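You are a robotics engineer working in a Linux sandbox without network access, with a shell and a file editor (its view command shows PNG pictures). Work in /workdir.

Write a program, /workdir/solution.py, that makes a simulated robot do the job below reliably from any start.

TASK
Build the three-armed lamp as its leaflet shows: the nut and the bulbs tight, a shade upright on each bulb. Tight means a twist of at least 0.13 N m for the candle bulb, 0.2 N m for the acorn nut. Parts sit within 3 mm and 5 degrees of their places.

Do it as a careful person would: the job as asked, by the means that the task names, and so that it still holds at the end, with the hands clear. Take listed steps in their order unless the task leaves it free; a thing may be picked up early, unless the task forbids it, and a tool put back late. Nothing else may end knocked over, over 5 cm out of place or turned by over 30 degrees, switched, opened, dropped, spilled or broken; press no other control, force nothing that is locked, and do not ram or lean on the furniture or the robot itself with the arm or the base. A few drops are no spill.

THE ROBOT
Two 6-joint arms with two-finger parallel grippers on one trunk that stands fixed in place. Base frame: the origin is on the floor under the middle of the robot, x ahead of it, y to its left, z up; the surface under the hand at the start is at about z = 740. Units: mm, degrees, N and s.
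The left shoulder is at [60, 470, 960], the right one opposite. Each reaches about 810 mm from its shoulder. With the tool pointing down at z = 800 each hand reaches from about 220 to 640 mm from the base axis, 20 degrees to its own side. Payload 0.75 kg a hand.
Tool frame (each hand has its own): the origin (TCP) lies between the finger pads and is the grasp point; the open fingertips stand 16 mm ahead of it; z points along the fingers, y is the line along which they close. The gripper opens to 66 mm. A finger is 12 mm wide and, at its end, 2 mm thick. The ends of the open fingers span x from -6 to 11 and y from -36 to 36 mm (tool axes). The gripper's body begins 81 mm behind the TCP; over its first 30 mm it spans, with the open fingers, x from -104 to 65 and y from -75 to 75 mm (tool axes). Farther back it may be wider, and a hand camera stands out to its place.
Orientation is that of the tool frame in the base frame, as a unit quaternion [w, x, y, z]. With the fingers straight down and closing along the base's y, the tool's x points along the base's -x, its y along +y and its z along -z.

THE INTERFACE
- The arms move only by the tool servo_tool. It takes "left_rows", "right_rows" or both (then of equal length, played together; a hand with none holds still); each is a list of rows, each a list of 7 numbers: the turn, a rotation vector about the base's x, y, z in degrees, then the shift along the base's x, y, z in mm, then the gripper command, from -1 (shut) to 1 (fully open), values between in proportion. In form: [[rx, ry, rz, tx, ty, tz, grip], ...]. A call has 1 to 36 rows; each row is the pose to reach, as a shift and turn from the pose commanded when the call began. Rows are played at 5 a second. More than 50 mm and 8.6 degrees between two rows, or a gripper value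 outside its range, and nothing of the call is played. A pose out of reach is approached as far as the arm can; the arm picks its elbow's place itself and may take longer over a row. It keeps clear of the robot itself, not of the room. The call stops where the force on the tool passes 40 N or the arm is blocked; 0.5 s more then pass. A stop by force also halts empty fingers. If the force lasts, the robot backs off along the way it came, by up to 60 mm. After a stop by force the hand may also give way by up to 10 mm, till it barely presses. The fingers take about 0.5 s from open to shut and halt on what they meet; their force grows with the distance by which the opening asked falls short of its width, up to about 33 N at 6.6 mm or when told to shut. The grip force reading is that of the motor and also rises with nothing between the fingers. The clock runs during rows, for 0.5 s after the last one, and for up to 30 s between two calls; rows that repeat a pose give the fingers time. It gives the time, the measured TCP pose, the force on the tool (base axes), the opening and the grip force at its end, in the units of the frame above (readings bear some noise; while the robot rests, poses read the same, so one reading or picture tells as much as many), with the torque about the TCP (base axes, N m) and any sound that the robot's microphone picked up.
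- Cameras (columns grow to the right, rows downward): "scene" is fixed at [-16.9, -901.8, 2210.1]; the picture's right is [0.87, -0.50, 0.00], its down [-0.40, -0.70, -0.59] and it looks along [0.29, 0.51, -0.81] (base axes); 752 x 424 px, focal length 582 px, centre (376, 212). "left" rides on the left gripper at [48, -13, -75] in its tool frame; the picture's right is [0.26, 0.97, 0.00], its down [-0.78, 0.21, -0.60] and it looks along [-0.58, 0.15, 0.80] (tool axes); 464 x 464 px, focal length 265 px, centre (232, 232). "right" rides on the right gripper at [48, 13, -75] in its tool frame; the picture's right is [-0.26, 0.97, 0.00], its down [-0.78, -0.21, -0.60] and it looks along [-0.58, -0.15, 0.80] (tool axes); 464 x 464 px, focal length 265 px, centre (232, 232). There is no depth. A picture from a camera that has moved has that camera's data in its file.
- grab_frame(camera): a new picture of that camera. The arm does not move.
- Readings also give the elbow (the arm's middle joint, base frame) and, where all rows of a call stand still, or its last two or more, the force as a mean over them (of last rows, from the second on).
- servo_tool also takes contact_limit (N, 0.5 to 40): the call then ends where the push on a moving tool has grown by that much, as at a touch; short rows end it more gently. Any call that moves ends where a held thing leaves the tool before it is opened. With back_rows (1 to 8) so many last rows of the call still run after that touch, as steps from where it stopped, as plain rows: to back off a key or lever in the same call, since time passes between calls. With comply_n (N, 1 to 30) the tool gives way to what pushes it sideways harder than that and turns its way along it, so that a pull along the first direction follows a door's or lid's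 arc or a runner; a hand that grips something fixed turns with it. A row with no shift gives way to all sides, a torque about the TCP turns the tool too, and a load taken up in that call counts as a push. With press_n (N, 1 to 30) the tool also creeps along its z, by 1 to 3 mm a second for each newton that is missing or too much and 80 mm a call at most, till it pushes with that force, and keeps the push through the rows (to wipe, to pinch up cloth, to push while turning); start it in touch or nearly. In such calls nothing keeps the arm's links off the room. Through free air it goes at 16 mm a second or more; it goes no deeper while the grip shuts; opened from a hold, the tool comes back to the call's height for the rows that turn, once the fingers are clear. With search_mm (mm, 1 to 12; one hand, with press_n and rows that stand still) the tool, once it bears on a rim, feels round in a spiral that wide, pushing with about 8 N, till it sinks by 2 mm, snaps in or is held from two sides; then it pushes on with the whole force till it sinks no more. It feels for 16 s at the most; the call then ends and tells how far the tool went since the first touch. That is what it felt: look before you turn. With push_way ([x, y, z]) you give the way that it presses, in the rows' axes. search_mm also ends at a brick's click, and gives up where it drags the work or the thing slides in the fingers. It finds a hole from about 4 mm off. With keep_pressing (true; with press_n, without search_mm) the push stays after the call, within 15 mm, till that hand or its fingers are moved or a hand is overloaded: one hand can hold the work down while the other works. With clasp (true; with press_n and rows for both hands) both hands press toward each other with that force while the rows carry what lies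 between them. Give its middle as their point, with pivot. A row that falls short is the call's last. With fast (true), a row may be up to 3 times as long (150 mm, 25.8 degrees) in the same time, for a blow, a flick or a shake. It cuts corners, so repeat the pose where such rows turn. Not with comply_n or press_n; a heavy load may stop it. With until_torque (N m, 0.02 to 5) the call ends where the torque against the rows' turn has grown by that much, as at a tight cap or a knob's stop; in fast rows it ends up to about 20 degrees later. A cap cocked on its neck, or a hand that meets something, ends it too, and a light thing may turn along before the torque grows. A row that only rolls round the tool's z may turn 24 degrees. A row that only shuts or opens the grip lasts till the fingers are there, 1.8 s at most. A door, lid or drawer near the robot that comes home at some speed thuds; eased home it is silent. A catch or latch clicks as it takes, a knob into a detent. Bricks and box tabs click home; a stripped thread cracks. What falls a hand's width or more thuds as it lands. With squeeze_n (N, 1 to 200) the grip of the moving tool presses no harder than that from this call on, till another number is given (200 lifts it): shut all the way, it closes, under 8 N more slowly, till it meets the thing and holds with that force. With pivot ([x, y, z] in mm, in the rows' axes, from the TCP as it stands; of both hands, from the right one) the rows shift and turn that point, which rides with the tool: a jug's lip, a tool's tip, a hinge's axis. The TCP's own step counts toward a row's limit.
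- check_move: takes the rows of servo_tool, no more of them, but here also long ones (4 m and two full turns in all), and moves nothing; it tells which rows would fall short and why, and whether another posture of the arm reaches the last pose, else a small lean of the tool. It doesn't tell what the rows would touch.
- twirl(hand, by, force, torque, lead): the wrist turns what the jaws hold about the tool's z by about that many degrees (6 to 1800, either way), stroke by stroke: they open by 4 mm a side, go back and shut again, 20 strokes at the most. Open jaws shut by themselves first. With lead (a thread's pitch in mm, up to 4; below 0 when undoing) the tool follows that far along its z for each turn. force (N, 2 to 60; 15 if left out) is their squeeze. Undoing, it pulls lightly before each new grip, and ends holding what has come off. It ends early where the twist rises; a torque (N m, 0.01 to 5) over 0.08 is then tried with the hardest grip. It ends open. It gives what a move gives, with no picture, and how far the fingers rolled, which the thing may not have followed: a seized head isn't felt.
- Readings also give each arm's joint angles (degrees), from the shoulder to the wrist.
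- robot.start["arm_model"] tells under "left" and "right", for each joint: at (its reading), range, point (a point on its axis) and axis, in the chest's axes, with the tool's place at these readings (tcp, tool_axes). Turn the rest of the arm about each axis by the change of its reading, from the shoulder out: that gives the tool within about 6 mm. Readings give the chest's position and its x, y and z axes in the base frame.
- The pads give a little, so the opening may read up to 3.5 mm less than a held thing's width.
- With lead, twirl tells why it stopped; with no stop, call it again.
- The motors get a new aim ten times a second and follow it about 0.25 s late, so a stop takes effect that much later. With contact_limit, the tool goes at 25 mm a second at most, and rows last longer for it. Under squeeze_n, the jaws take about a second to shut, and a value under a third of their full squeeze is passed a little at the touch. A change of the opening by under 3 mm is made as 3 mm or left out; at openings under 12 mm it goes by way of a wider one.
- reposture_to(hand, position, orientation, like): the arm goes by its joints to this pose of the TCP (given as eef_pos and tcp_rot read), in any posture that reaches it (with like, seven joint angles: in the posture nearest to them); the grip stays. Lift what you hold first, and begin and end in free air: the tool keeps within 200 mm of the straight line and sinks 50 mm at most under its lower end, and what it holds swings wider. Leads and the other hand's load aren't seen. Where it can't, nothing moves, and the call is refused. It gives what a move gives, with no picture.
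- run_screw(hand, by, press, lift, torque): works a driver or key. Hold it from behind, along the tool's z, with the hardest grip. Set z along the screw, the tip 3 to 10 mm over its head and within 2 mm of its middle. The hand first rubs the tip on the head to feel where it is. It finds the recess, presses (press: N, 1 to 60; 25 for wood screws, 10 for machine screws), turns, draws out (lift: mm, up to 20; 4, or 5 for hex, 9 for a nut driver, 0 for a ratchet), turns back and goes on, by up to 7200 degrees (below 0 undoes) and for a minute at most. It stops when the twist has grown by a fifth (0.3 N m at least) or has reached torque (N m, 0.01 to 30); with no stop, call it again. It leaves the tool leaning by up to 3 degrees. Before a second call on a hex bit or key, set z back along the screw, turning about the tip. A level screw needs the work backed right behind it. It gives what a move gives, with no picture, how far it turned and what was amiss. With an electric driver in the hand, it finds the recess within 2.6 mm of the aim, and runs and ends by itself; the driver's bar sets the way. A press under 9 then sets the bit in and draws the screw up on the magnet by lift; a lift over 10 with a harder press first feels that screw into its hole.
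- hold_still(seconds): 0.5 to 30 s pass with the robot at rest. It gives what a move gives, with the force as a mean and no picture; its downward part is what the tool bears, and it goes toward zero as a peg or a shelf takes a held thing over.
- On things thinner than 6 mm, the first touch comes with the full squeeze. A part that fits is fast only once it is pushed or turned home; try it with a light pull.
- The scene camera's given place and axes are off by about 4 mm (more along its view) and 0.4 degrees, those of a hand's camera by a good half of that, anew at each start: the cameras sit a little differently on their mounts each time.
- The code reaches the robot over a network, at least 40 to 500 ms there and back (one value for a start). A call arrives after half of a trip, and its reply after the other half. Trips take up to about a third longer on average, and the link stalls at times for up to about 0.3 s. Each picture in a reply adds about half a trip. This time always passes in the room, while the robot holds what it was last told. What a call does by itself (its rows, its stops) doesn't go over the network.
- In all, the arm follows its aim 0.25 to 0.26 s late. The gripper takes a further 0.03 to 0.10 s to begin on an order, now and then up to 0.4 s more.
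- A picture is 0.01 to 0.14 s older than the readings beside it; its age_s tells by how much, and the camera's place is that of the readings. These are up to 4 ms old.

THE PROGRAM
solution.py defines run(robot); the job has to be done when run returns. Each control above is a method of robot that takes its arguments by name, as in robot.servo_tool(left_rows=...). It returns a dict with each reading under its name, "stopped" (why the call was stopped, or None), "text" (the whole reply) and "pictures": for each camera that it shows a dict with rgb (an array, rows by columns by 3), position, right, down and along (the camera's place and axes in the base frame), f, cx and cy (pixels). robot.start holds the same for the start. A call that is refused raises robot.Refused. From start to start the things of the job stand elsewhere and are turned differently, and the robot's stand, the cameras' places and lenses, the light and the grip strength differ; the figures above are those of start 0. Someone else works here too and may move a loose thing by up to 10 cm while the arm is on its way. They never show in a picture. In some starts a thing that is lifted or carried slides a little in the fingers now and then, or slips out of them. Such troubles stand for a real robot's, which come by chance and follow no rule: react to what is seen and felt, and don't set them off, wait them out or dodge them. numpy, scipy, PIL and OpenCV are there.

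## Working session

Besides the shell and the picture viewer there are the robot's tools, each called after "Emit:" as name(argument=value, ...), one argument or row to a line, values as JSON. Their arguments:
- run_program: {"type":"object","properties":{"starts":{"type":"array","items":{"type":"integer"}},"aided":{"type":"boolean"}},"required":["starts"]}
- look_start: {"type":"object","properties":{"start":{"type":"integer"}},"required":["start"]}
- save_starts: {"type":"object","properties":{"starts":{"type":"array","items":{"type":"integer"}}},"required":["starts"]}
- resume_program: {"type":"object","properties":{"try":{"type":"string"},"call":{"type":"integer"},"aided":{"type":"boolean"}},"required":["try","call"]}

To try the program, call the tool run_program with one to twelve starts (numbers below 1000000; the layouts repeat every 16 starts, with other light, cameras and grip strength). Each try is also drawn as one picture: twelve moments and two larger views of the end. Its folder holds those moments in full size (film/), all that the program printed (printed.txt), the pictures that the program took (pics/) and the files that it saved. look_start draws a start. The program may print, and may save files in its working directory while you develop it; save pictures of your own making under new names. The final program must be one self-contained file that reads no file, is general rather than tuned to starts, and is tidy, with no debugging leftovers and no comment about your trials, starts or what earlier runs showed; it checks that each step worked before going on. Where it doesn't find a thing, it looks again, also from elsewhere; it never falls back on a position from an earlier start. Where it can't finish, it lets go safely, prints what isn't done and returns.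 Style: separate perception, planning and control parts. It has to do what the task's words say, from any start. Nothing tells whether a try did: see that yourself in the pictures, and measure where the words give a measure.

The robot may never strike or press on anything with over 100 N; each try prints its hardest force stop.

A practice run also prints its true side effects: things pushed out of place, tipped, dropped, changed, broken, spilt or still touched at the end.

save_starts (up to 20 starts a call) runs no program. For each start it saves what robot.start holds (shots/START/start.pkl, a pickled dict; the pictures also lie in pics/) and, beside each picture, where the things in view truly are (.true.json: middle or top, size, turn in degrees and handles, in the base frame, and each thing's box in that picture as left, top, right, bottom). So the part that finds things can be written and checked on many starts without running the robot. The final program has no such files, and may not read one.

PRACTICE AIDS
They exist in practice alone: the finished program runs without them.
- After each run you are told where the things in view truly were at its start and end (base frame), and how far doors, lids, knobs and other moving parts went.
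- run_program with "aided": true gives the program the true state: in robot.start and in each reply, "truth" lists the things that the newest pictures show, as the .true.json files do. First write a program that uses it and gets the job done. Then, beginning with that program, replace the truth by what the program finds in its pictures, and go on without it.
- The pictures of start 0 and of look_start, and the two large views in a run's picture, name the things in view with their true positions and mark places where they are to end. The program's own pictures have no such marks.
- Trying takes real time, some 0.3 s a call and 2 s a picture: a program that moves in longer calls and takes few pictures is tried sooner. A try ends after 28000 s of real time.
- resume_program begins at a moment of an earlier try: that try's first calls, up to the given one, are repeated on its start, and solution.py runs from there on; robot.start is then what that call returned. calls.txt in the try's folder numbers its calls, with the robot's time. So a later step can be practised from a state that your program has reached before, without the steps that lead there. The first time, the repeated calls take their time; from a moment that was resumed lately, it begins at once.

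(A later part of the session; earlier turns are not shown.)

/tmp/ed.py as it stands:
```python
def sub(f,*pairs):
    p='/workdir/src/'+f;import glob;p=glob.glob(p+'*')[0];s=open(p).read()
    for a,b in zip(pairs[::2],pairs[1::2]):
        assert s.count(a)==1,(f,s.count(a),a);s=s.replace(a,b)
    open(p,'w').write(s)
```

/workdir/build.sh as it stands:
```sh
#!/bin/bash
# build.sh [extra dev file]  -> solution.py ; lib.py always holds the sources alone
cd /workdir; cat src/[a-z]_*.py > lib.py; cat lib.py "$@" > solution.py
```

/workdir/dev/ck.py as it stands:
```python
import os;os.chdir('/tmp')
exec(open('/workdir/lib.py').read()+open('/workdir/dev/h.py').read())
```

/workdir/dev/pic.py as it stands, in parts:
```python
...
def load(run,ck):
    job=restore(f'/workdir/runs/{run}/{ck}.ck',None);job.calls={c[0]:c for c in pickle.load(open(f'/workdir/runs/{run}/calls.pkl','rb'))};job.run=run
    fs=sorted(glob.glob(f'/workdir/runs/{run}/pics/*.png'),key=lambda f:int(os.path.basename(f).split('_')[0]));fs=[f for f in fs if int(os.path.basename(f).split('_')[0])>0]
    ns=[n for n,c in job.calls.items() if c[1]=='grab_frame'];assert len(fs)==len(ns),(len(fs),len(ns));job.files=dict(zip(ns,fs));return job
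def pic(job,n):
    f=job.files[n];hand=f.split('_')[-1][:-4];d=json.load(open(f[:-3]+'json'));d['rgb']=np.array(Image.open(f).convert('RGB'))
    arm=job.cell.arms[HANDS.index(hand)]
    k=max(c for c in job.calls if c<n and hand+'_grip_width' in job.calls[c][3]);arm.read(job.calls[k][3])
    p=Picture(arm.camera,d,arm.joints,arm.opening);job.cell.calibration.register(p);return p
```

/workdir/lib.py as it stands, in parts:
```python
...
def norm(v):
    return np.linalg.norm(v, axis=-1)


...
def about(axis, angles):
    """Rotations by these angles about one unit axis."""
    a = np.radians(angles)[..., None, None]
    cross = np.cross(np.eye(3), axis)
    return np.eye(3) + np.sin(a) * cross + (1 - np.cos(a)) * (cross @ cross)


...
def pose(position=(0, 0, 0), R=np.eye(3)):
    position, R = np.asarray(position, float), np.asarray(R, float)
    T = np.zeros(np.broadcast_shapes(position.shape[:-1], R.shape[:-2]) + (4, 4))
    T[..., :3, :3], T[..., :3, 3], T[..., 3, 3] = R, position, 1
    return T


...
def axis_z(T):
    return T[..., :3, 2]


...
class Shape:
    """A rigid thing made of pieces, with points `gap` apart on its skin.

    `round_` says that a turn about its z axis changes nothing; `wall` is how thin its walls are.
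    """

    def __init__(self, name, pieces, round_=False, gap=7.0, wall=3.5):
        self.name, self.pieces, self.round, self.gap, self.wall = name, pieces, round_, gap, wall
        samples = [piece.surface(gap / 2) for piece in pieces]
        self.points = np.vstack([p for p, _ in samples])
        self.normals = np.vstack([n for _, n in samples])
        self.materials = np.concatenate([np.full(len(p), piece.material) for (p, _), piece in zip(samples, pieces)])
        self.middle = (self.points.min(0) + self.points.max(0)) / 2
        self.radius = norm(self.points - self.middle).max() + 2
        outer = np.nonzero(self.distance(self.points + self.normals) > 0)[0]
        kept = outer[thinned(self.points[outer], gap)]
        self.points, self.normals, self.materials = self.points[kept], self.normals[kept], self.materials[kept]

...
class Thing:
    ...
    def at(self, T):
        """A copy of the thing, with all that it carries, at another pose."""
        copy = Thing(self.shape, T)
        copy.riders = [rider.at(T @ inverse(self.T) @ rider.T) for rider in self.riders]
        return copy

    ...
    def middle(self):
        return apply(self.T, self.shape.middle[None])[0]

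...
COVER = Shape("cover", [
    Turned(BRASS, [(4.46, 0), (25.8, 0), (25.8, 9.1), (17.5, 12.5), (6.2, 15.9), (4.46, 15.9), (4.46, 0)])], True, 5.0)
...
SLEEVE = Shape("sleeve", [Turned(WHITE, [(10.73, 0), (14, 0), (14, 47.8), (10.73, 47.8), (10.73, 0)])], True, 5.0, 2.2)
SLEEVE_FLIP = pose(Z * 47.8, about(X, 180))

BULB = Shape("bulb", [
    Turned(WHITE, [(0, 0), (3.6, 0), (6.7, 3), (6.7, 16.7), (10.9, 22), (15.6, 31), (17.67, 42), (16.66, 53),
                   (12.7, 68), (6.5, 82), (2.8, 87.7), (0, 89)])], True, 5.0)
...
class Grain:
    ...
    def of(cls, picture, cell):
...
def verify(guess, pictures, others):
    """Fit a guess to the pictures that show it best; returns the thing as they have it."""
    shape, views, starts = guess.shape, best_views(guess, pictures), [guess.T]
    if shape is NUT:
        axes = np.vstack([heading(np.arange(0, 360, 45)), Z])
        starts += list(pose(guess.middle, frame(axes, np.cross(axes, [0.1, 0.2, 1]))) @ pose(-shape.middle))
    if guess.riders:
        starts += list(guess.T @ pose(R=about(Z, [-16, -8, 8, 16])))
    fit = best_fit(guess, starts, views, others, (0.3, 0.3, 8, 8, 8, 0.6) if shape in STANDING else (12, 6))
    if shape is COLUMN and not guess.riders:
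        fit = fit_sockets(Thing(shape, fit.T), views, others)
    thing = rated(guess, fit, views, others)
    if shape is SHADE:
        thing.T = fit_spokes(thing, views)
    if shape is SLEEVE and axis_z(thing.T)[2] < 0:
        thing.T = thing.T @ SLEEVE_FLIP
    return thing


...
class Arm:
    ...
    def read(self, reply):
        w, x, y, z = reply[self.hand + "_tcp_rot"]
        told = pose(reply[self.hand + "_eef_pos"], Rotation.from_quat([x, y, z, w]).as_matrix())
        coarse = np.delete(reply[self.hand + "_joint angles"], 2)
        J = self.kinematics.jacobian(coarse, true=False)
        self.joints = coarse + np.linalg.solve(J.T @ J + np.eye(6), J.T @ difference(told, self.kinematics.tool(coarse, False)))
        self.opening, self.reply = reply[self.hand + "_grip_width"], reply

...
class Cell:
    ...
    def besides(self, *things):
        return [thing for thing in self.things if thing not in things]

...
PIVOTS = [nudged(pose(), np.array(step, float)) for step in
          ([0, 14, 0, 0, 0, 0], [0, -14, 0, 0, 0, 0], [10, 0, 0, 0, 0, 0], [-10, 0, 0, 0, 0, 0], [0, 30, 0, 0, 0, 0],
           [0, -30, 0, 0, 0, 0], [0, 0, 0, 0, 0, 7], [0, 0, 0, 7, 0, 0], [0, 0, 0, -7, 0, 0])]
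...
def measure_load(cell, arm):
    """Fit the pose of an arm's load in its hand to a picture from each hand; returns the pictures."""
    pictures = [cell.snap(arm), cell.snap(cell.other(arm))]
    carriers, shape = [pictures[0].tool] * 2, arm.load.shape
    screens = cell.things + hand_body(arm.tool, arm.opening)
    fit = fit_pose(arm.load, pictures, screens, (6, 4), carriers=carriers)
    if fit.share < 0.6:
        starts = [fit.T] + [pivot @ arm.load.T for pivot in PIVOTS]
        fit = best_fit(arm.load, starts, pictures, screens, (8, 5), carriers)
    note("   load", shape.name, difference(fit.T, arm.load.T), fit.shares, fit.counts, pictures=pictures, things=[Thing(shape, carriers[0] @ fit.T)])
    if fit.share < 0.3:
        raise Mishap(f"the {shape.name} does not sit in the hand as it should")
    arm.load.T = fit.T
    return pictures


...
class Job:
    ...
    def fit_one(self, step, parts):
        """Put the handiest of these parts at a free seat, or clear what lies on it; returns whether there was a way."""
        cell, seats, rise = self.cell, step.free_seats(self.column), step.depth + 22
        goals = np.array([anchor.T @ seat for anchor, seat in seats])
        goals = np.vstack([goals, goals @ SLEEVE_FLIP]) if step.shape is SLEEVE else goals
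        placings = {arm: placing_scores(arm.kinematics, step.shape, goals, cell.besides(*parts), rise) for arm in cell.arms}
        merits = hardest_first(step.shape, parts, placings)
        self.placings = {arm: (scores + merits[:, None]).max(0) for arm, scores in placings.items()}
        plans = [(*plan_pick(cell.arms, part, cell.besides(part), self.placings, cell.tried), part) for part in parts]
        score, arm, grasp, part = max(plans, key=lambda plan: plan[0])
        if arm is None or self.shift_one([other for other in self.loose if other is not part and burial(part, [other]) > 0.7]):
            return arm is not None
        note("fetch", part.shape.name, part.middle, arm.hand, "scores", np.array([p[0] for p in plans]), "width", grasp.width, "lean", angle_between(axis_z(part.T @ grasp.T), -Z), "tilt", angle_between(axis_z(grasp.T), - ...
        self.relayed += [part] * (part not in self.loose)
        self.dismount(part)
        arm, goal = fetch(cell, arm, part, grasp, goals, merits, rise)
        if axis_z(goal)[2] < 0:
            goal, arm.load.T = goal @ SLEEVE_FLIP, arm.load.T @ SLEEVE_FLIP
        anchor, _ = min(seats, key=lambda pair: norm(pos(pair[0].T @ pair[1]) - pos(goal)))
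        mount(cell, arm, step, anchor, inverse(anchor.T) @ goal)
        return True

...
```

```bash
cd /workdir; python dev/lg.py 024_start122 | grep -n -i -E "bulb" | cut -c1-170 | sed -n 1,45p; cat dev/dry.py | head -80
```

```text
1:024_start122 40:buLv 56:nuLv 73:HL 94:arL > > 154:arL > > 227:arL > > 331:coL 376:nuL TL 519:slL 548:slR 606:slLv 624:slL 655:buL [698 the bulb is not on its thread] TL
"""dry run of the planning: python dev/dry.py layouts..."""
import os,sys,pickle,time,traceback,types
os.chdir('/tmp')
exec(open('/workdir/lib.py').read())
np.set_printoptions(precision=1,suppress=True,linewidth=220)
SH={s.name:s for s in (LEAFLET,COLUMN,SHADE,ARM_RACK,BULB_RACK,SLEEVE_BOARD,ARM,COVER,BULB,SLEEVE,NUT,HOLDER_ON_PAN)}
LAY=pickle.load(open('/workdir/dev/layouts.pkl','rb'));START=pickle.load(open('/workdir/shots/0/start.pkl','rb'))
V=int(os.environ.get('V',0));OUT=[];JOB=[None];STAT={}
def log(*a):
    s=' '.join(str(round(float(x),1) if isinstance(x,(float,np.floating)) else x) for x in a)
    if V:print(s,flush=True)
def note(*a,pictures=(),things=(),trace=False):
    k=str(a[0]).strip()
    if k in('fetch','hand over','haul','MISHAP','tighten') or V>1:log(*a)
    if k=='fetch':OUT.append(a[1][:2]+a[3][0].upper()+('~' if round(a[7],1)!=a[7] or a[7] in(36.85,48.8) else '')+(f'({a[5].max():.0f})' if a[5].max()<-3 else ''))
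    if k=='hand over':OUT[-1]+='>'
    if k=='haul':OUT.append('H'+a[1][0].upper()+str(a[6][:2].round().astype(int)))
    if k=='MISHAP':OUT.append(f'[{a[1]}]')
    if trace:log('      at',' < '.join(f'{f.name}' for f in traceback.extract_tb(sys.exc_info()[2])[::-1]))
def mark(job):pass
def _follow(s,w,pace=1.0):
    STAT['travel']+=sum(travel(a,b) for a,b in zip([s.joints,*w],w));s.joints=np.array(w[-1]);return True
def _slide(s,goal,pace=0.4,**o):
    start=s.tool;dense=s.kinematics.solve(nudged(start,np.linspace(0,1,20)[:,None]*difference(goal,start)))
    if not np.abs(np.diff(dense,axis=0)).max()<20:raise Mishap(f"the {s.hand} arm cannot go straight there")
    if s.kinematics.room(dense).min()<-0.5:OUT.append(f'[room {s.kinematics.room(dense).min():.1f} in {sys._getframe(2).f_code.co_name}]')
    c=JOB[0].cell;g=Space(s.kinematics,c.things+c.other(s).body,s.opening).clearance(dense).min()
    if g<0.3:OUT.append(f'[gap {g:.1f} in {sys._getframe(2).f_code.co_name}]');log(OUT[-1])
    s.joints=dense[-1]
def _settle(s,goal,*a,**k):
    q=s.kinematics.solve(goal)
    if np.isnan(q).any():raise Mishap('cannot reach')
    s.joints=q;return 0.5
def _open(s,o):s.opening=float(o)
W=[0]
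def _shut(s,f):s.opening=W[0]
def _press(s,f,rows=5,**o):
    if TARGET[0] is not None:s.joints=s.kinematics.solve(TARGET[0]@inverse(s.load.T))
def _haul(s,tools,f):s.joints=s.kinematics.solve(tools[-1])
def _roll(s,by,step=22,**o):s.joints=s.joints+np.eye(6)[5]*by*s.kinematics.signs[5]
Arm.follow,Arm.slide,Arm.settle,Arm.open_to,Arm.shut,Arm.press,Arm.haul,Arm.roll=_follow,_slide,_settle,_open,_shut,_press,_haul,_roll
Arm.pin=lambda s:None;Arm.bear_down=lambda s,d:None;Arm.twist=0.0
def _snap(c,arm):STAT['pics']+=1;return types.SimpleNamespace(tool=arm.tool,T=arm.camera.place(arm.joints),camera=arm.camera)
Cell.snap=_snap;Cell.refit=lambda *a,**k:True
_view=Cell.view
def view(c,*a,**k):
    r=_view(c,*a,**k)
    if not r:OUT.append(f'[no view in {sys._getframe(1).f_code.co_name}]')
    return r
Cell.view=view
def measure_load(cell,arm):return [cell.snap(arm),cell.snap(cell.other(arm))]
_go_round=go_round
def go_round(arm,tool,width):W[0]=float(width);return _go_round(arm,tool,width)
TARGET=[None];_lower=lower
def lower(cell,arm,step,anchor,seat,target):
    TARGET[0]=target
    try:return _lower(cell,arm,step,anchor,seat,target)
    finally:TARGET[0]=None
def verify(t,*a):return Thing(t.shape,t.T)
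def stroke(arm,thread,idle):return 0.35
def look_again(cell):cell.wary=False;cell.spots=[]
_put=put_down
def put_down(cell,arm,goal):
    t=arm.source;_put(cell,arm,goal);t.move_to(goal);OUT[-1]+='v'
if 'review' in dir(Job):Job.review=lambda s:True
def make(n):
    job=Job(types.SimpleNamespace(start=START));c=job.cell;things,tb=LAY[n]
    c.things=[Thing(SH[k],T) for k,T in things];c.backdrop=types.SimpleNamespace(table=Hull(CLOTH,tb))
    for a in c.arms:a.joints=SURVEY[-1].copy()
    JOB[0]=job;OUT.clear();STAT.update(travel=0,pics=0);return job
if __name__=='__main__':
  import io,contextlib
  for n in map(int,sys.argv[1:]):
    job=make(n);t=time.time()
    try:
        with contextlib.redirect_stdout(sys.stdout if V else io.StringIO()):job.work()
    except Exception:traceback.print_exc()
    print(n,f'{time.time()-t:.0f}s',int(STAT['travel']/1000),'m',STAT['pics'],'pics',' '.join(OUT),'UNDONE' if job.undone() else '',job.undone() or '',flush=True)
```

```bash
cd /workdir; python dev/lg.py 024_start122 655 700 | cut -c1-200; cat dev/pic.py; cat dev/lg.py | head -40
```

```text
 655 refit column [-.08 -.10 .12 .15 -.52 1.1] [.78 .76] [685 313] q .73
 655 refit arm [-.32 -.22 .24 -.29 -.28 -.20] [.78 .80] [171 141] q .67
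 655 refit sleeve [-.56 -.45 -.00 -.42 -.09 .81] [.86 .83] [127 81] q .84
 655 inspect [.72 .43 .81]
 655 ---- mark clock 1319 cpu 118 mem 550
 655 fetch bulb [297 275 757] left scores [3.6 4.4 2.5] width 35.3 lean 15.3 tilt 60 [4.0 3.0]
 658 refit bulb [1.1 -.70 -.36 -.68 -.42 -1.4] [.51] [100] q .50
 663 around .42 [.19 .22 -.09 .52 -.28 .03]
 664 shut [.06 .07 -.08 1.0 -2.0 .59] width 35.3 33.2
 670 load bulb [-1.3 1.8 2.3 1.5 2.9 2.3] [.28 .46] [123 63]
 670 refit column [-.36 -.12 -.06 .35 .24 1.6] [.52 .81] [64 462] q .73
 670 refit arm [-.10 -.24 -.51 -.56 .35 .00] [.54 .86] [78 184] q .71
 670 lined [3.6 3.1 16.2]
 674 load bulb [.37 2.0 -.85 1.8 -1.1 -2.1] [.32 .59] [119 61]
 674 refit column [-.32 -.07 .03 -.08 -.24 1.8] [.57 .81] [112 451] q .72
 674 refit arm [.18 -.19 -.24 -.21 .19 -.22] [.60 .88] [137 175] q .70
 674 lined [2.5 1.8 -1.4]
 678 load bulb [.71 2.5 -1.6 2.0 -2.2 -2.0] [.34 .55] [122 61]
 678 refit column [-.32 -.02 .00 -.10 .08 1.7] [.55 .79] [114 450] q .69
 678 refit arm [.00 -.06 -.17 -.14 .29 -.06] [.54 .85] [139 175] q .66
 678 lined [3.2 4.3 -.36]
 682 load bulb [-.06 .03 .15 .72 .13 -.59] [.27 .57] [124 61]
 682 refit column [-.37 -.13 .01 -.01 -.09 1.4] [.51 .80] [125 445] q .69
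 682 refit arm [.11 .11 -.08 -.16 .22 -.06] [.54 .85] [153 176] q .65
 682 lined [.38 .70 .18]
 686 pressed [.83 3.1 -11.1]
 688 load bulb [-9.2 7.4 -2.3 1.4 1.6 -6.5] [.43 .61] [86 48]
 688 refit column [-.41 .01 -.15 .06 -.10 1.8] [.58 .79] [132 427] q .69
 688 refit arm [-.24 -.02 .01 -.05 -.31 .44] [.60 .83] [167 166] q .65
 688 lowered [6.6 4.2 -9.8]
 693 refit column [-.30 -.01 .02 .05 .19 1.7] [.70 .79] [137 420] q .73
 693 refit arm [-.02 .02 .21 .20 -.22 .15] [.71 .84] [133 166] q .73
 693 refit bulb [-1.8 .51 .00 3.9 3.3 -6.1] [.47 .33] [82 59] q .41
 693 inspect [1.8 5.1 -6.1]
 693 ---- mark clock 1383 cpu 125 mem 550
 698 refit column [.16 .39 -.01 -.02 1.2 2.6] [.69 .67] [564 503] q .66
 698 refit arm [.01 -.03 .24 .05 -.92 .75] [.62 .62] [200 231] q .60
 698 refit bulb [.23 .34 .00 .05 -.51 -.50] [.15 .13] [74 61] q .13
 698 MISHAP the bulb is not on its thread
 698 at tighten < next_move < work
exec(open('/workdir/dev/ck.py').read())
import json,glob
from PIL import Image
def load(run,ck):
    job=restore(f'/workdir/runs/{run}/{ck}.ck',None);job.calls={c[0]:c for c in pickle.load(open(f'/workdir/runs/{run}/calls.pkl','rb'))};job.run=run
    fs=sorted(glob.glob(f'/workdir/runs/{run}/pics/*.png'),key=lambda f:int(os.path.basename(f).split('_')[0]));fs=[f for f in fs if int(os.path.basename(f).split('_')[0])>0]
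    ns=[n for n,c in job.calls.items() if c[1]=='grab_frame'];assert len(fs)==len(ns),(len(fs),len(ns));job.files=dict(zip(ns,fs));return job
def pic(job,n):
    f=job.files[n];hand=f.split('_')[-1][:-4];d=json.load(open(f[:-3]+'json'));d['rgb']=np.array(Image.open(f).convert('RGB'))
    arm=job.cell.arms[HANDS.index(hand)]
    k=max(c for c in job.calls if c<n and hand+'_grip_width' in job.calls[c][3]);arm.read(job.calls[k][3])
    p=Picture(arm.camera,d,arm.joints,arm.opening);job.cell.calibration.register(p);return p
"""lg.py run [from to] : compact log; without a range, a summary"""
import sys,re,glob
run=sys.argv[1];d=glob.glob(f'/workdir/runs/{run}*')[0] if '_' in run else None
L=open(d+'/log.txt').read().split('\n')
def short(l):
    l=re.sub(r'-?\d+\.\d*',lambda m:(f'{float(m.group()):.1f}' if abs(float(m.group()))>1 else f'{float(m.group()):.2f}'.replace('0.','.')) if abs(float(m.group()))<60 else f'{float(m.group()):.0f}',l)
    l=re.sub(r' +',' ',l).replace('[ ','[').replace(' ]',']');l=re.sub(r'; the commanded pose is now the measured one.*','',l);return l[:210]
if len(sys.argv)>2:
    a,b=map(int,sys.argv[2:4]);skip=sys.argv[4] if len(sys.argv)>4 else 'XXXX'
    for l in L:
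        m=re.match(r' *(\d+) ',l)
        if m and a<=int(m.group(1))<=b and not re.search(skip,l):print(short(l))
else:
    o=[]
    for l in L:
        w=l.split()
        if len(w)<2:continue
        if w[1]=='fetch':o.append(f"{w[0]}:{w[2][:2]}{'L' if ' left ' in l else 'R'}{'v' if 'shift' in l else ''}")
        elif w[1]=='haul':o.append(w[0]+':H'+w[2][0].upper())
        elif w[1]=='hand':o.append('>')
        elif w[1]=='tighten':o.append('T'+w[3][0].upper())
        elif w[1]=='MISHAP':o.append(f"[{w[0]} {' '.join(w[2:])[:70]}]")
        elif w[1]=='END':o.append(l.strip())
        elif 'Error' in l:o.append(l.strip()[:100])
    print(d.split('/')[-1],' '.join(o))
```

```bash
cd /workdir; cat > /tmp/p1.py <<'EOF'
exec(open('/tmp/ed.py').read())
sub('b_','''    `round_` says that a turn about its z axis changes nothing; `wall` is how thin its walls are.
''','''    `round_` says that a turn about its z axis changes nothing; `wall` is how thin its walls are.
    `flip` turns it end for end.
''','''        self.radius = norm(self.points - self.middle).max() + 2
''','''        self.radius = norm(self.points - self.middle).max() + 2
        self.flip = pose(Z * 2 * self.middle[2], about(X, 180))
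''')
sub('c_','SLEEVE_FLIP = pose(Z * 47.8, about(X, 180))\n','')
sub('f_','''    if guess.riders:
        starts +=''','''    if shape in (BULB, COVER):
        starts.append(guess.T @ shape.flip)
    if guess.riders:
        starts +=''','thing.T @ SLEEVE_FLIP','thing.T @ SLEEVE.flip')
sub('r_','''        starts = [fit.T] + [pivot @ arm.load.T for pivot in PIVOTS]
''','''        starts = [fit.T] + [pivot @ arm.load.T for pivot in PIVOTS] + [arm.load.T @ shape.flip] * (shape is BULB)
''')
sub('t_','np.vstack([goals, goals @ SLEEVE_FLIP])','np.vstack([goals, goals @ SLEEVE.flip])','goal @ SLEEVE_FLIP, arm.load.T @ SLEEVE_FLIP','goal @ SLEEVE.flip, arm.load.T @ SLEEVE.flip')
EOF
python /tmp/p1.py; grep -n SLEEVE_FLIP src/* dev/*.py; ./build.sh dev/h.py; cat dev/ck.py; ls runs/024_start122/*.ck | head -5; python dev/lg.py 024_start122 0 40 | cut -c1-400; grep -n stock runs/024_start122/log.txt | head -2
```

```text
import os;os.chdir('/tmp')
exec(open('/workdir/lib.py').read()+open('/workdir/dev/h.py').read())
runs/024_start122/1003.ck
runs/024_start122/1065.ck
runs/024_start122/1105.ck
runs/024_start122/1171.ck
runs/024_start122/1200.ck
 34 calibration [[.70 .20 -.30 .10 .60 2.4 .10 .20 .00 .10 -1.8 -1.3]
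 34 stock [('column', [460, 233, 806], .86), ('shade', [616, -107, 778], .67), ('shade', [628, -290, 778], .67), ('shade', [472, -95, 778], .63), ('arm rack', [559, 405, 767], .83), ('bulb rack', [384, 435, 751
 40 look at [578 92 755] 3
 40 stock [('arm', [578, 92, 755], .60)]
 40 ---- mark clock 99 cpu 27 mem 550
 40 fetch bulb [355 114 757] left scores [4.8 2.0] width 35.3 lean 7.6 shift to [417 620 767]
3:  34 stock [('column', [460.0, 233.0, 806.0], 0.86), ('shade', [616.0, -107.0, 778.0], 0.67), ('shade', [628.0, -290.0, 778.0], 0.67), ('shade', [472.0, -95.0, 778.0], 0.63), ('arm rack', [559.0, 405.0, 767.0], 0.83), ('bulb rack', [384.0, 435.0, 751.0], 0.91), ('sleeve board', [364.0, -90.0, 753.0], 0.91), ('arm', [488.0, 483.0, 759.0], 0.67), ('arm', [683.0, 431.0, 784.0], 0.64), ('arm', [578.0, 92.0, 755.0], 0.59), ('cover', [355.0, 36.0, 748.0], 0.9), ('bulb', [306.0, 455.0, 757.0], 0.8), ('bulb', [355.0, 114.0, 757.0], 0.77), ('bulb', [297.0, 275.0, 757.0], 0.61), ('sleeve', [317.0, -96.0, 764.0], 0.91), ('sleeve', [575.0, -8.0, 764.0], 0.81), ('sleeve', [487.0, 43.0, 764.0], 0.8), ('nut', [434.0, 101.0, 753.0], 0.79)]
5:  40 stock [('arm', [578.0, 92.0, 755.0], 0.6)]
```

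```bash
cd /workdir; cat > /tmp/t1.py <<'EOF'
exec(open('/workdir/dev/pic.py').read())
job=load('024_start122',40);c=job.cell
ps=[pic(job,n) for n in job.files if n<=34]
for b in of(c,BULB)+of(c,COVER):
    for T in (b.T,b.T@b.shape.flip):
        s=verify(b.at(T),ps,c.besides(b));print(b.shape.name,b.middle.round(),axis_z(T),'->',axis_z(s.T),s.middle.round(1),round(s.quality,2))
EOF
python /tmp/t1.py
```

```text
bulb [306. 455. 757.] [ 0.6   0.77 -0.21] -> [ 0.6   0.77 -0.21] [306.  454.7 757.3] 0.79
bulb [306. 455. 757.] [-0.6  -0.77  0.21] -> [ 0.6   0.77 -0.21] [306.  454.7 757.3] 0.79
bulb [355. 114. 757.] [ 0.98  0.01 -0.21] -> [ 0.98  0.01 -0.21] [355.  113.5 757.5] 0.77
bulb [355. 114. 757.] [-0.98 -0.01  0.21] -> [ 0.98  0.01 -0.21] [355.  113.5 757.5] 0.77
bulb [297. 275. 757.] [0.59 0.76 0.25] -> [-0.6  -0.76 -0.25] [296.8 273.9 757.4] 0.78
bulb [297. 275. 757.] [-0.59 -0.76 -0.25] -> [-0.6  -0.76 -0.25] [296.8 273.9 757.4] 0.78
cover [355.  36. 748.] [-0.01  0.01  1.  ] -> [-0.01  0.01  1.  ] [354.9  36.5 747.7] 0.9
cover [355.  36. 748.] [ 0.01 -0.01 -1.  ] -> [-0.01  0.01  1.  ] [354.9  36.5 747.7] 0.9
```

```bash
cd /workdir; python dev/lg.py 024_start124; python dev/lg.py 024_start124 0 2000 'refit (column|arm)' | awk '/tighten nut/{f=1} f{print} /fetch sleeve/{if(f)exit}' | cut -c1-170 | head -70
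```

```text
024_start124 34:slLv 51:HR 72:nuLv 88:arL 121:arL 156:arL 185:coR 221:nuL TR [371 the nut is not on its thread] TR 447:slL 484:slR 514:slR 546:buL TR 649:buL TR 743:buL TL 834:shR 863:shR 888:shR 934 END clock 1762.5 cpu 126
 262 tighten nut right [1.4 1.0 -.51]
 265 around .66 [-.09 .38 .11 -.86 -.32 .71]
 270 refit nut [.56 -.47 .01 .44 .06 -.05] [.52 1.00] [96 15] q .57
 276 stroke .00 idle .02 [2.0 1.5 -.56] w 25.5
 282 refit nut [-.40 -.57 -.02 .20 .19 -.46] [.61 .86] [99 13] q .63
 286 stroke .00 idle .06 [2.4 1.7 -1.0] w 25.2
 292 refit nut [-.54 -.38 -.02 -.14 .07 -1.1] [.67 .77] [99 13] q .67
 296 stroke .00 idle .02 [2.8 1.6 -2.1] w 24.6
 302 refit nut [-.16 -.10 -.01 .38 -.15 -.95] [.61 .81] [99 13] q .61
 309 stroke .00 idle .03 [2.9 1.9 -3.0] w 23.7
 315 refit nut [-.07 .52 -.01 .10 .03 -.62] [.64 .56] [102 12] q .61
 322 stroke .00 idle .02 [2.3 2.0 -3.6] w 24.9
 328 refit nut [.31 1.2 .00 .02 .28 -.12] [.71 .37] [95 13] q .64
 333 stroke .00 idle .10 [1.1 2.1 -3.8] w 24.6
 339 refit nut [-.04 .78 -.00 .17 .12 -.66] [.74 .42] [96 13] q .68
 345 call {'until_torque': .08} | stopped in row 16 (right hand): the torque grew by the amount asked
 359 twists [.00 .21 .05 .20 .29 .01 .05 .02 .06 .09 .12 .15 .15 .16 -.02] idle .04 rolled 133
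 359 stroke .24 idle .04 [.36 2.3 -4.4] w 19.8
 365 refit nut [-.18 .11 -.00 1.3 -1.4 .16] [.14 .41] [65 19] q .17
 368 call {} | stopped in row 1 (right hand): the force on the tool passed its limit at 43 N (the readings are from after the stop)
 370 call {} | stopped in row 2 (right hand): the force on the tool passed its limit at 40 N (the readings are from after the stop)
 371 MISHAP the nut is not on its thread
 371 at tighten < next_move < work
 383 look at [336 -33.6 891] 4
 383 recheck shade [567 -182 778] [1.4 -.32 -1.1] q .71
 383 recheck bulb rack [282 289 751] [.14 -.62 .30] q .94
 383 recheck sleeve board [268 -236 753] [-.23 -.13 -.27] q .83
 383 recheck bulb [593 68 757] [.10 -.93 .61] q .77
 383 recheck column [336 -33.6 806] [4.1 2.8 .55] q .75
 383 recheck nut [338 -32.8 886] [1.7 1.9 -3.9] q .83
 383 stock []
 383 ---- mark clock 739 cpu 61 mem 547
 387 refit nut [-.16 -.88 .01 1.00 -.10 .04] [.38 .83] [55 37] q .56
 387 tighten nut right [.67 .46 -8.8]
 392 around .84 [-.00 .09 .37 -.98 .64 -.17]
 397 refit nut [.66 -1.4 .02 1.4 1.1 1.3] [.65 .57] [101 15] q .60
 401 call {'until_torque': .08} | stopped in row 3 (right hand): the torque grew by the amount asked
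 415 twists [.00 .18 .17 .18 .20 .02 .01 .06 .07 .13 .13 .13 .19 .16 .18] idle .07 rolled -135
 415 stroke .19 idle .07 [1.4 1.9 -7.5] w 23.7
 421 refit nut [.15 .88 .00 .65 .11 1.3] [.74 .18] [97 16] q .61
 425 call {'until_torque': .08} | stopped in row 2 (right hand): the torque grew by the amount asked
 443 twists [.00 .17 .18 .12 .15 .14 -.03 .01 .07 .23 .17 .10 .16 .19 .21 .22 -.01 .24 .36] idle .06 rolled -130
 443 stroke .30 idle .06 [.55 2.6 -6.2] w 23.1
 447 refit nut [-.94 -.85 -.00 .17 -.64 -.76] [.59 .89] [58 37] q .71
 447 inspect [1.3 .67 -.76]
 447 ---- mark clock 825 cpu 63 mem 547
 447 fetch sleeve [520 420 764] left scores [3.9 5.5 5.7] width 28 lean .38 tilt .00 [1.6 1.6]Traceback (most recent call last):
  File "/workdir/dev/lg.py", line 12, in <module>
    if m and a<=int(m.group(1))<=b and not re.search(skip,l):print(short(l))
                                                             ~~~~~^^^^^^^^^^
BrokenPipeError: [Errno 32] Broken pipe
```

```bash
cd /workdir; python dev/cl.py 024_start124 334 371 right | cut -c1-200; cat dev/cl.py
```

```text
334 servo 2r[0.0 0.0 0.0 0.0 0.0 0.0 0.2]  p 338.7 -30.7 886.2 F -0 -0 0 Tz 0.03 j6 160.1 w 39.6
335 servo 1r[0.4 -0.4 0.1 -0.7 0.8 3.9 0.2]  p 339.0 -29.8 886.1 F 2 5 -0 Tz 0.02 j6 160.1 w 39.6
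336 servo 16r[0.3 1.6 -33.8 0.0 0.0 0.0 0.2]  p 338.9 -31.1 886.5 F -1 -0 0 Tz -0.04 j6 -165.7 w 39.6
337 servo 3r[0.1 0.3 -6.0 0.0 0.0 0.0 0.2]  p 338.7 -31.1 886.7 F 1 1 -2 Tz 0.04 j6 -160.5 w 39.6
340 servo 2r[-0.9 0.6 -0.8 4.8 -1.4 -7.1 0.2]  p 339.7 -30.9 883.5 F -5 -7 -1 Tz 0.04 j6 -159.8 w 39.6
341 servo 1r[1.2 -0.4 0.5 0.3 0.5 14.3 0.2]  p 340.6 -32.4 885.6 F -0 1 -2 Tz -0.07 j6 -160.1 w 39.6
342 servo 6r[0.0 0.0 0.0 0.0 0.0 0.0 -1.0] squee=200  p 340.2 -30.8 885.7 F 2 5 -1 Tz -0.02 j6 -160.1 w 24.9
343 servo 1r[-0.7 0.2 0.3 -3.5 0.9 -12.6 -1.0]  p 340.4 -30.7 885.6 F 1 3 7 Tz -0.04 j6 -160.1 w 24.9
344 servo 21r[0.8 6.3 -159.9 0.0 0.0 0.0 -1.0] until=0.08  p 336.3 -34.9 884.8 F -5 -6 7 Tz 0.09 j6 -0.5 w 24.9
345 servo 21r[0.8 6.3 -159.9 0.0 0.0 0.0 -1.0] until=0.08 STOP p 333.1 -26.2 884.5 F -1 -0 0 Tz -0.19 j6 111.0 w 23.1
346 servo 3r[-0.0 0.0 -1.6 0.0 0.0 0.0 -1.0]  p 333.1 -26.2 884.5 F 2 1 0 Tz 0.25 j6 110.8 w 23.1
347 servo 3r[-0.0 0.0 -1.6 0.0 0.0 0.0 -1.0]  p 333.2 -25.9 884.5 F 4 4 2 Tz 0.09 j6 112.8 w 22.8
348 servo 3r[-0.0 0.0 -1.6 0.0 0.0 0.0 -1.0]  p 333.0 -25.4 884.4 F -2 -2 -0 Tz 0.24 j6 114.5 w 22.8
349 servo 3r[-0.0 0.0 -1.6 0.0 0.0 0.0 -1.0]  p 333.0 -25.1 884.4 F 1 0 0 Tz 0.33 j6 115.8 w 22.5
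350 servo 3r[-0.0 0.0 -1.6 0.0 0.0 0.0 -1.0]  p 333.3 -24.9 884.7 F 2 4 -0 Tz 0.05 j6 118.1 w 22.2
351 servo 3r[-0.0 0.0 -1.6 0.0 0.0 0.0 -1.0]  p 333.3 -24.5 884.7 F 2 4 -0 Tz 0.09 j6 119.4 w 21.9
352 servo 3r[-0.0 0.0 -1.6 0.0 0.0 0.0 -1.0]  p 333.4 -24.1 884.6 F 2 4 -0 Tz 0.06 j6 120.9 w 21.6
353 servo 3r[-0.0 0.0 -1.6 0.0 0.0 0.0 -1.0]  p 333.5 -23.6 884.6 F 3 3 1 Tz 0.10 j6 122.7 w 21.3
354 servo 3r[-0.0 0.0 -1.6 0.0 0.0 0.0 -1.0]  p 333.6 -23.3 884.5 F 1 1 1 Tz 0.13 j6 124.4 w 21.0
355 servo 3r[-0.0 0.0 -1.6 0.0 0.0 0.0 -1.0]  p 333.7 -23.1 884.5 F 1 1 0 Tz 0.16 j6 125.9 w 20.7
356 servo 3r[-0.0 0.0 -1.6 0.0 0.0 0.0 -1.0]  p 333.8 -22.9 884.6 F 0 2 0 Tz 0.19 j6 127.0 w 20.7
357 servo 3r[-0.0 0.0 -1.6 0.0 0.0 0.0 -1.0]  p 333.7 -22.6 884.8 F 2 5 -0 Tz 0.19 j6 128.6 w 20.4
358 servo 3r[-0.0 0.0 -1.6 0.0 0.0 0.0 -1.0]  p 333.9 -22.4 884.9 F 3 6 1 Tz 0.20 j6 130.3 w 20.1
359 servo 3r[-0.0 0.0 -1.6 0.0 0.0 0.0 -1.0]  p 333.9 -22.1 884.8 F 2 6 -0 Tz 0.02 j6 132.7 w 19.8
360 servo 2r[0.0 0.0 0.0 0.0 0.0 0.0 0.2]  p 332.0 -20.0 885.8 F 1 2 1 Tz -0.08 j6 132.7 w 39.0
361 repos   p 332.0 -19.7 886.1 F -1 -2 -0 Tz 0.12 j6 132.7 w 39.0
362 servo 15r[1.1 4.3 -61.1 0.0 0.0 0.0 0.2]  p 355.3 -34.4 898.7 F 3 -10 6 Tz -0.07 j6 -165.6 w 36.6
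363 servo 3r[0.1 0.4 -6.0 0.0 0.0 0.0 0.2]  p 356.8 -34.7 898.2 F 3 -11 6 Tz 0.11 j6 -160.5 w 36.6
366 servo 2r[-2.5 2.8 0.6 -17.6 -1.9 -19.8 0.2]  p 355.6 -39.1 896.7 F 7 -14 18 Tz 0.11 j6 -160.0 w 35.4
367 servo 2r[-0.3 1.3 2.0 -18.1 7.3 -9.1 0.2]  p 354.0 -38.1 896.7 F 6 -18 27 Tz 0.09 j6 -159.8 w 34.8
368 servo 1r[-0.7 0.9 1.8 -13.4 3.6 -9.1 0.2] STOP p 365.4 -51.6 895.8 F 1 -10 2 Tz 0.23 j6 -160.4 w 36.9
369 servo 2r[0.0 1.5 2.3 -26.1 17.2 -15.6 0.2]  p 367.4 -50.7 896.4 F 4 -14 16 Tz 0.38 j6 -160.5 w 36.3
370 servo 2r[-1.1 1.7 2.8 -30.2 15.4 -19.7 0.2] STOP p 369.2 -51.0 897.4 F -1 -1 1 Tz 0.02 j6 -160.4 w 34.5
371 servo 6r[0.0 0.0 0.0 0.0 0.0 0.0 -1.0] squee=200  p 368.2 -50.1 897.2 F -0 -1 1 Tz 0.03 j6 -160.4 w 0.0
"""cl.py run from to hand : calls with readings"""
import pickle,sys,glob,numpy as np
np.set_printoptions(precision=1,suppress=True,linewidth=220)
d=glob.glob(f'/workdir/runs/{sys.argv[1]}*')[0];a,b=map(int,sys.argv[2:4]);h=sys.argv[4]
for n,k,kw,o in pickle.load(open(d+'/calls.pkl','rb')):
    if a<=n<=b and (h+'_rows' in kw or kw.get('hand')==h):
        r=kw.get(h+'_rows');f=lambda v,p=1:' '.join(f'{x:.{p}f}' for x in v)
        print(n,k[:5],(f'{len(r)}r[{f(r[-1])}]' if r is not None else ''),*[f'{x[:5]}={y}' for x,y in kw.items() if x in('press_n','until_torque','squeeze_n','search_mm')],'STOP' if o['stopped'] else '','p',f(o[h+'_eef_pos']),'F',f(o[h+'_contact_force'],0),'Tz',f'{o[h+"_torque"][2]:.2f}','j6',o[h+'_joint angles'][6],'w',o[h+'_grip_width'],*[v for x,v in o.items() if 'sound' in x and v])
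```

```bash
cd /workdir; python dev/ov.py 024_start124:270,339,365,397,421 && echo ok; cat dev/ov.py
```

```text
ok
"""ov.py run:call[,call][:label regex index] ... : sheet of overlays; call may be n/a-b to take a slice"""
import sys,glob,cv2,numpy as np
ims=[]
for a in sys.argv[1:]:
    run,ns=a.split(':');d=glob.glob(f'/workdir/runs/{run}*')[0]
    for n in ns.split(','):
        n,_,sl=n.partition('/');fs=sorted(glob.glob(f'{d}/ov/{int(n):04d}_*.jpg'))
        if sl:i,j=sl.split('~');fs=fs[int(i):int(j) if j else None]
        ims+=[cv2.imread(f) for f in fs]
W=min(4,len(ims));ims+=[ims[0]*0]*(-len(ims)%W)
cv2.imwrite('/tmp/ov.png',np.vstack([np.hstack(ims[i:i+W]) for i in range(0,len(ims),W)]))
```

```bash
cd /workdir; for r in runs/024_*; do echo $r; grep -E "tighten|stroke" $r/log.txt | awk '{ if ($2=="tighten") printf "\n  %s %s:", $3, $4; else printf " %s/%s", $NF, $3 }'; echo; done
```

```text
runs/024_start112

  nut right: 23.6/0.0 24.7/0.0 24.5/0.0 23.6/0.0 24.7/0.0 25.0/0.0 24.7/0.31
  bulb right: 32.0/0.0 32.3/0.0 32.3/0.0 31.6/0.22
  bulb left: 32.1/0.0 31.8/0.0 32.5/0.0 31.5/0.22
  bulb left: 32.0/0.0 32.8/0.0 33.3/0.0 31.5/0.22
runs/024_start114

runs/024_start117

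  nut left: 23.7/0.0 23.7/0.0 23.7/0.0 23.7/0.0 24.6/0.0 23.7/0.0 23.4/0.13 22.8/0.17 24.6/0.3
  bulb right: 31.5/0.0 33.3/0.0 32.4/0.0 32.7/0.22
  bulb left: 32.1/0.0 32.4/0.0 32.1/0.0 32.4/0.24
  bulb left: 32.1/0.0 32.7/0.0 33.3/0.0 31.5/0.22
runs/024_start119

  nut left: 25.1/0.0 23.6/0.0 24.6/0.0 23.6/0.0 23.7/0.0 23.7/0.0 24.1/0.3
  bulb left: 32.5/0.0 32.2/0.0 31.3/0.0 32.5/0.26
  bulb left: 32.4/0.0 32.5/0.07 32.2/0.0 32.7/0.24
  bulb right: 32.1/0.0 32.9/0.0 31.3/0.0 32.5/0.24
runs/024_start122

  nut left: 24.4/0.0 24.4/0.0 24.4/0.0 24.8/0.0 24.4/0.0 24.8/0.0 24.4/0.33 work/tighten
  bulb left: 33.6/0.11 32.8/0.06 work/tighten
  bulb left: 32.8/0.0 33.2/0.0 31.2/0.0 32.0/0.25
  bulb left: 32.0/0.0 32.8/0.0 32.4/0.0 32.4/0.32
  bulb left: 31.2/0.0 32.0/0.0 32.4/0.0 32.8/0.23
runs/024_start124

  nut right: 25.5/0.0 25.2/0.0 24.6/0.0 23.7/0.0 24.9/0.0 24.6/0.0 19.8/0.24 work/tighten
  nut right: 23.7/0.19 23.1/0.3
  bulb right: 33.3/0.0 32.1/0.0 32.7/0.0 32.7/0.23
  bulb right: 33.3/0.0 31.5/0.0 32.1/0.0 32.7/0.24
  bulb left: 32.4/0.0 32.4/0.0 33.3/0.0 31.5/0.22
```

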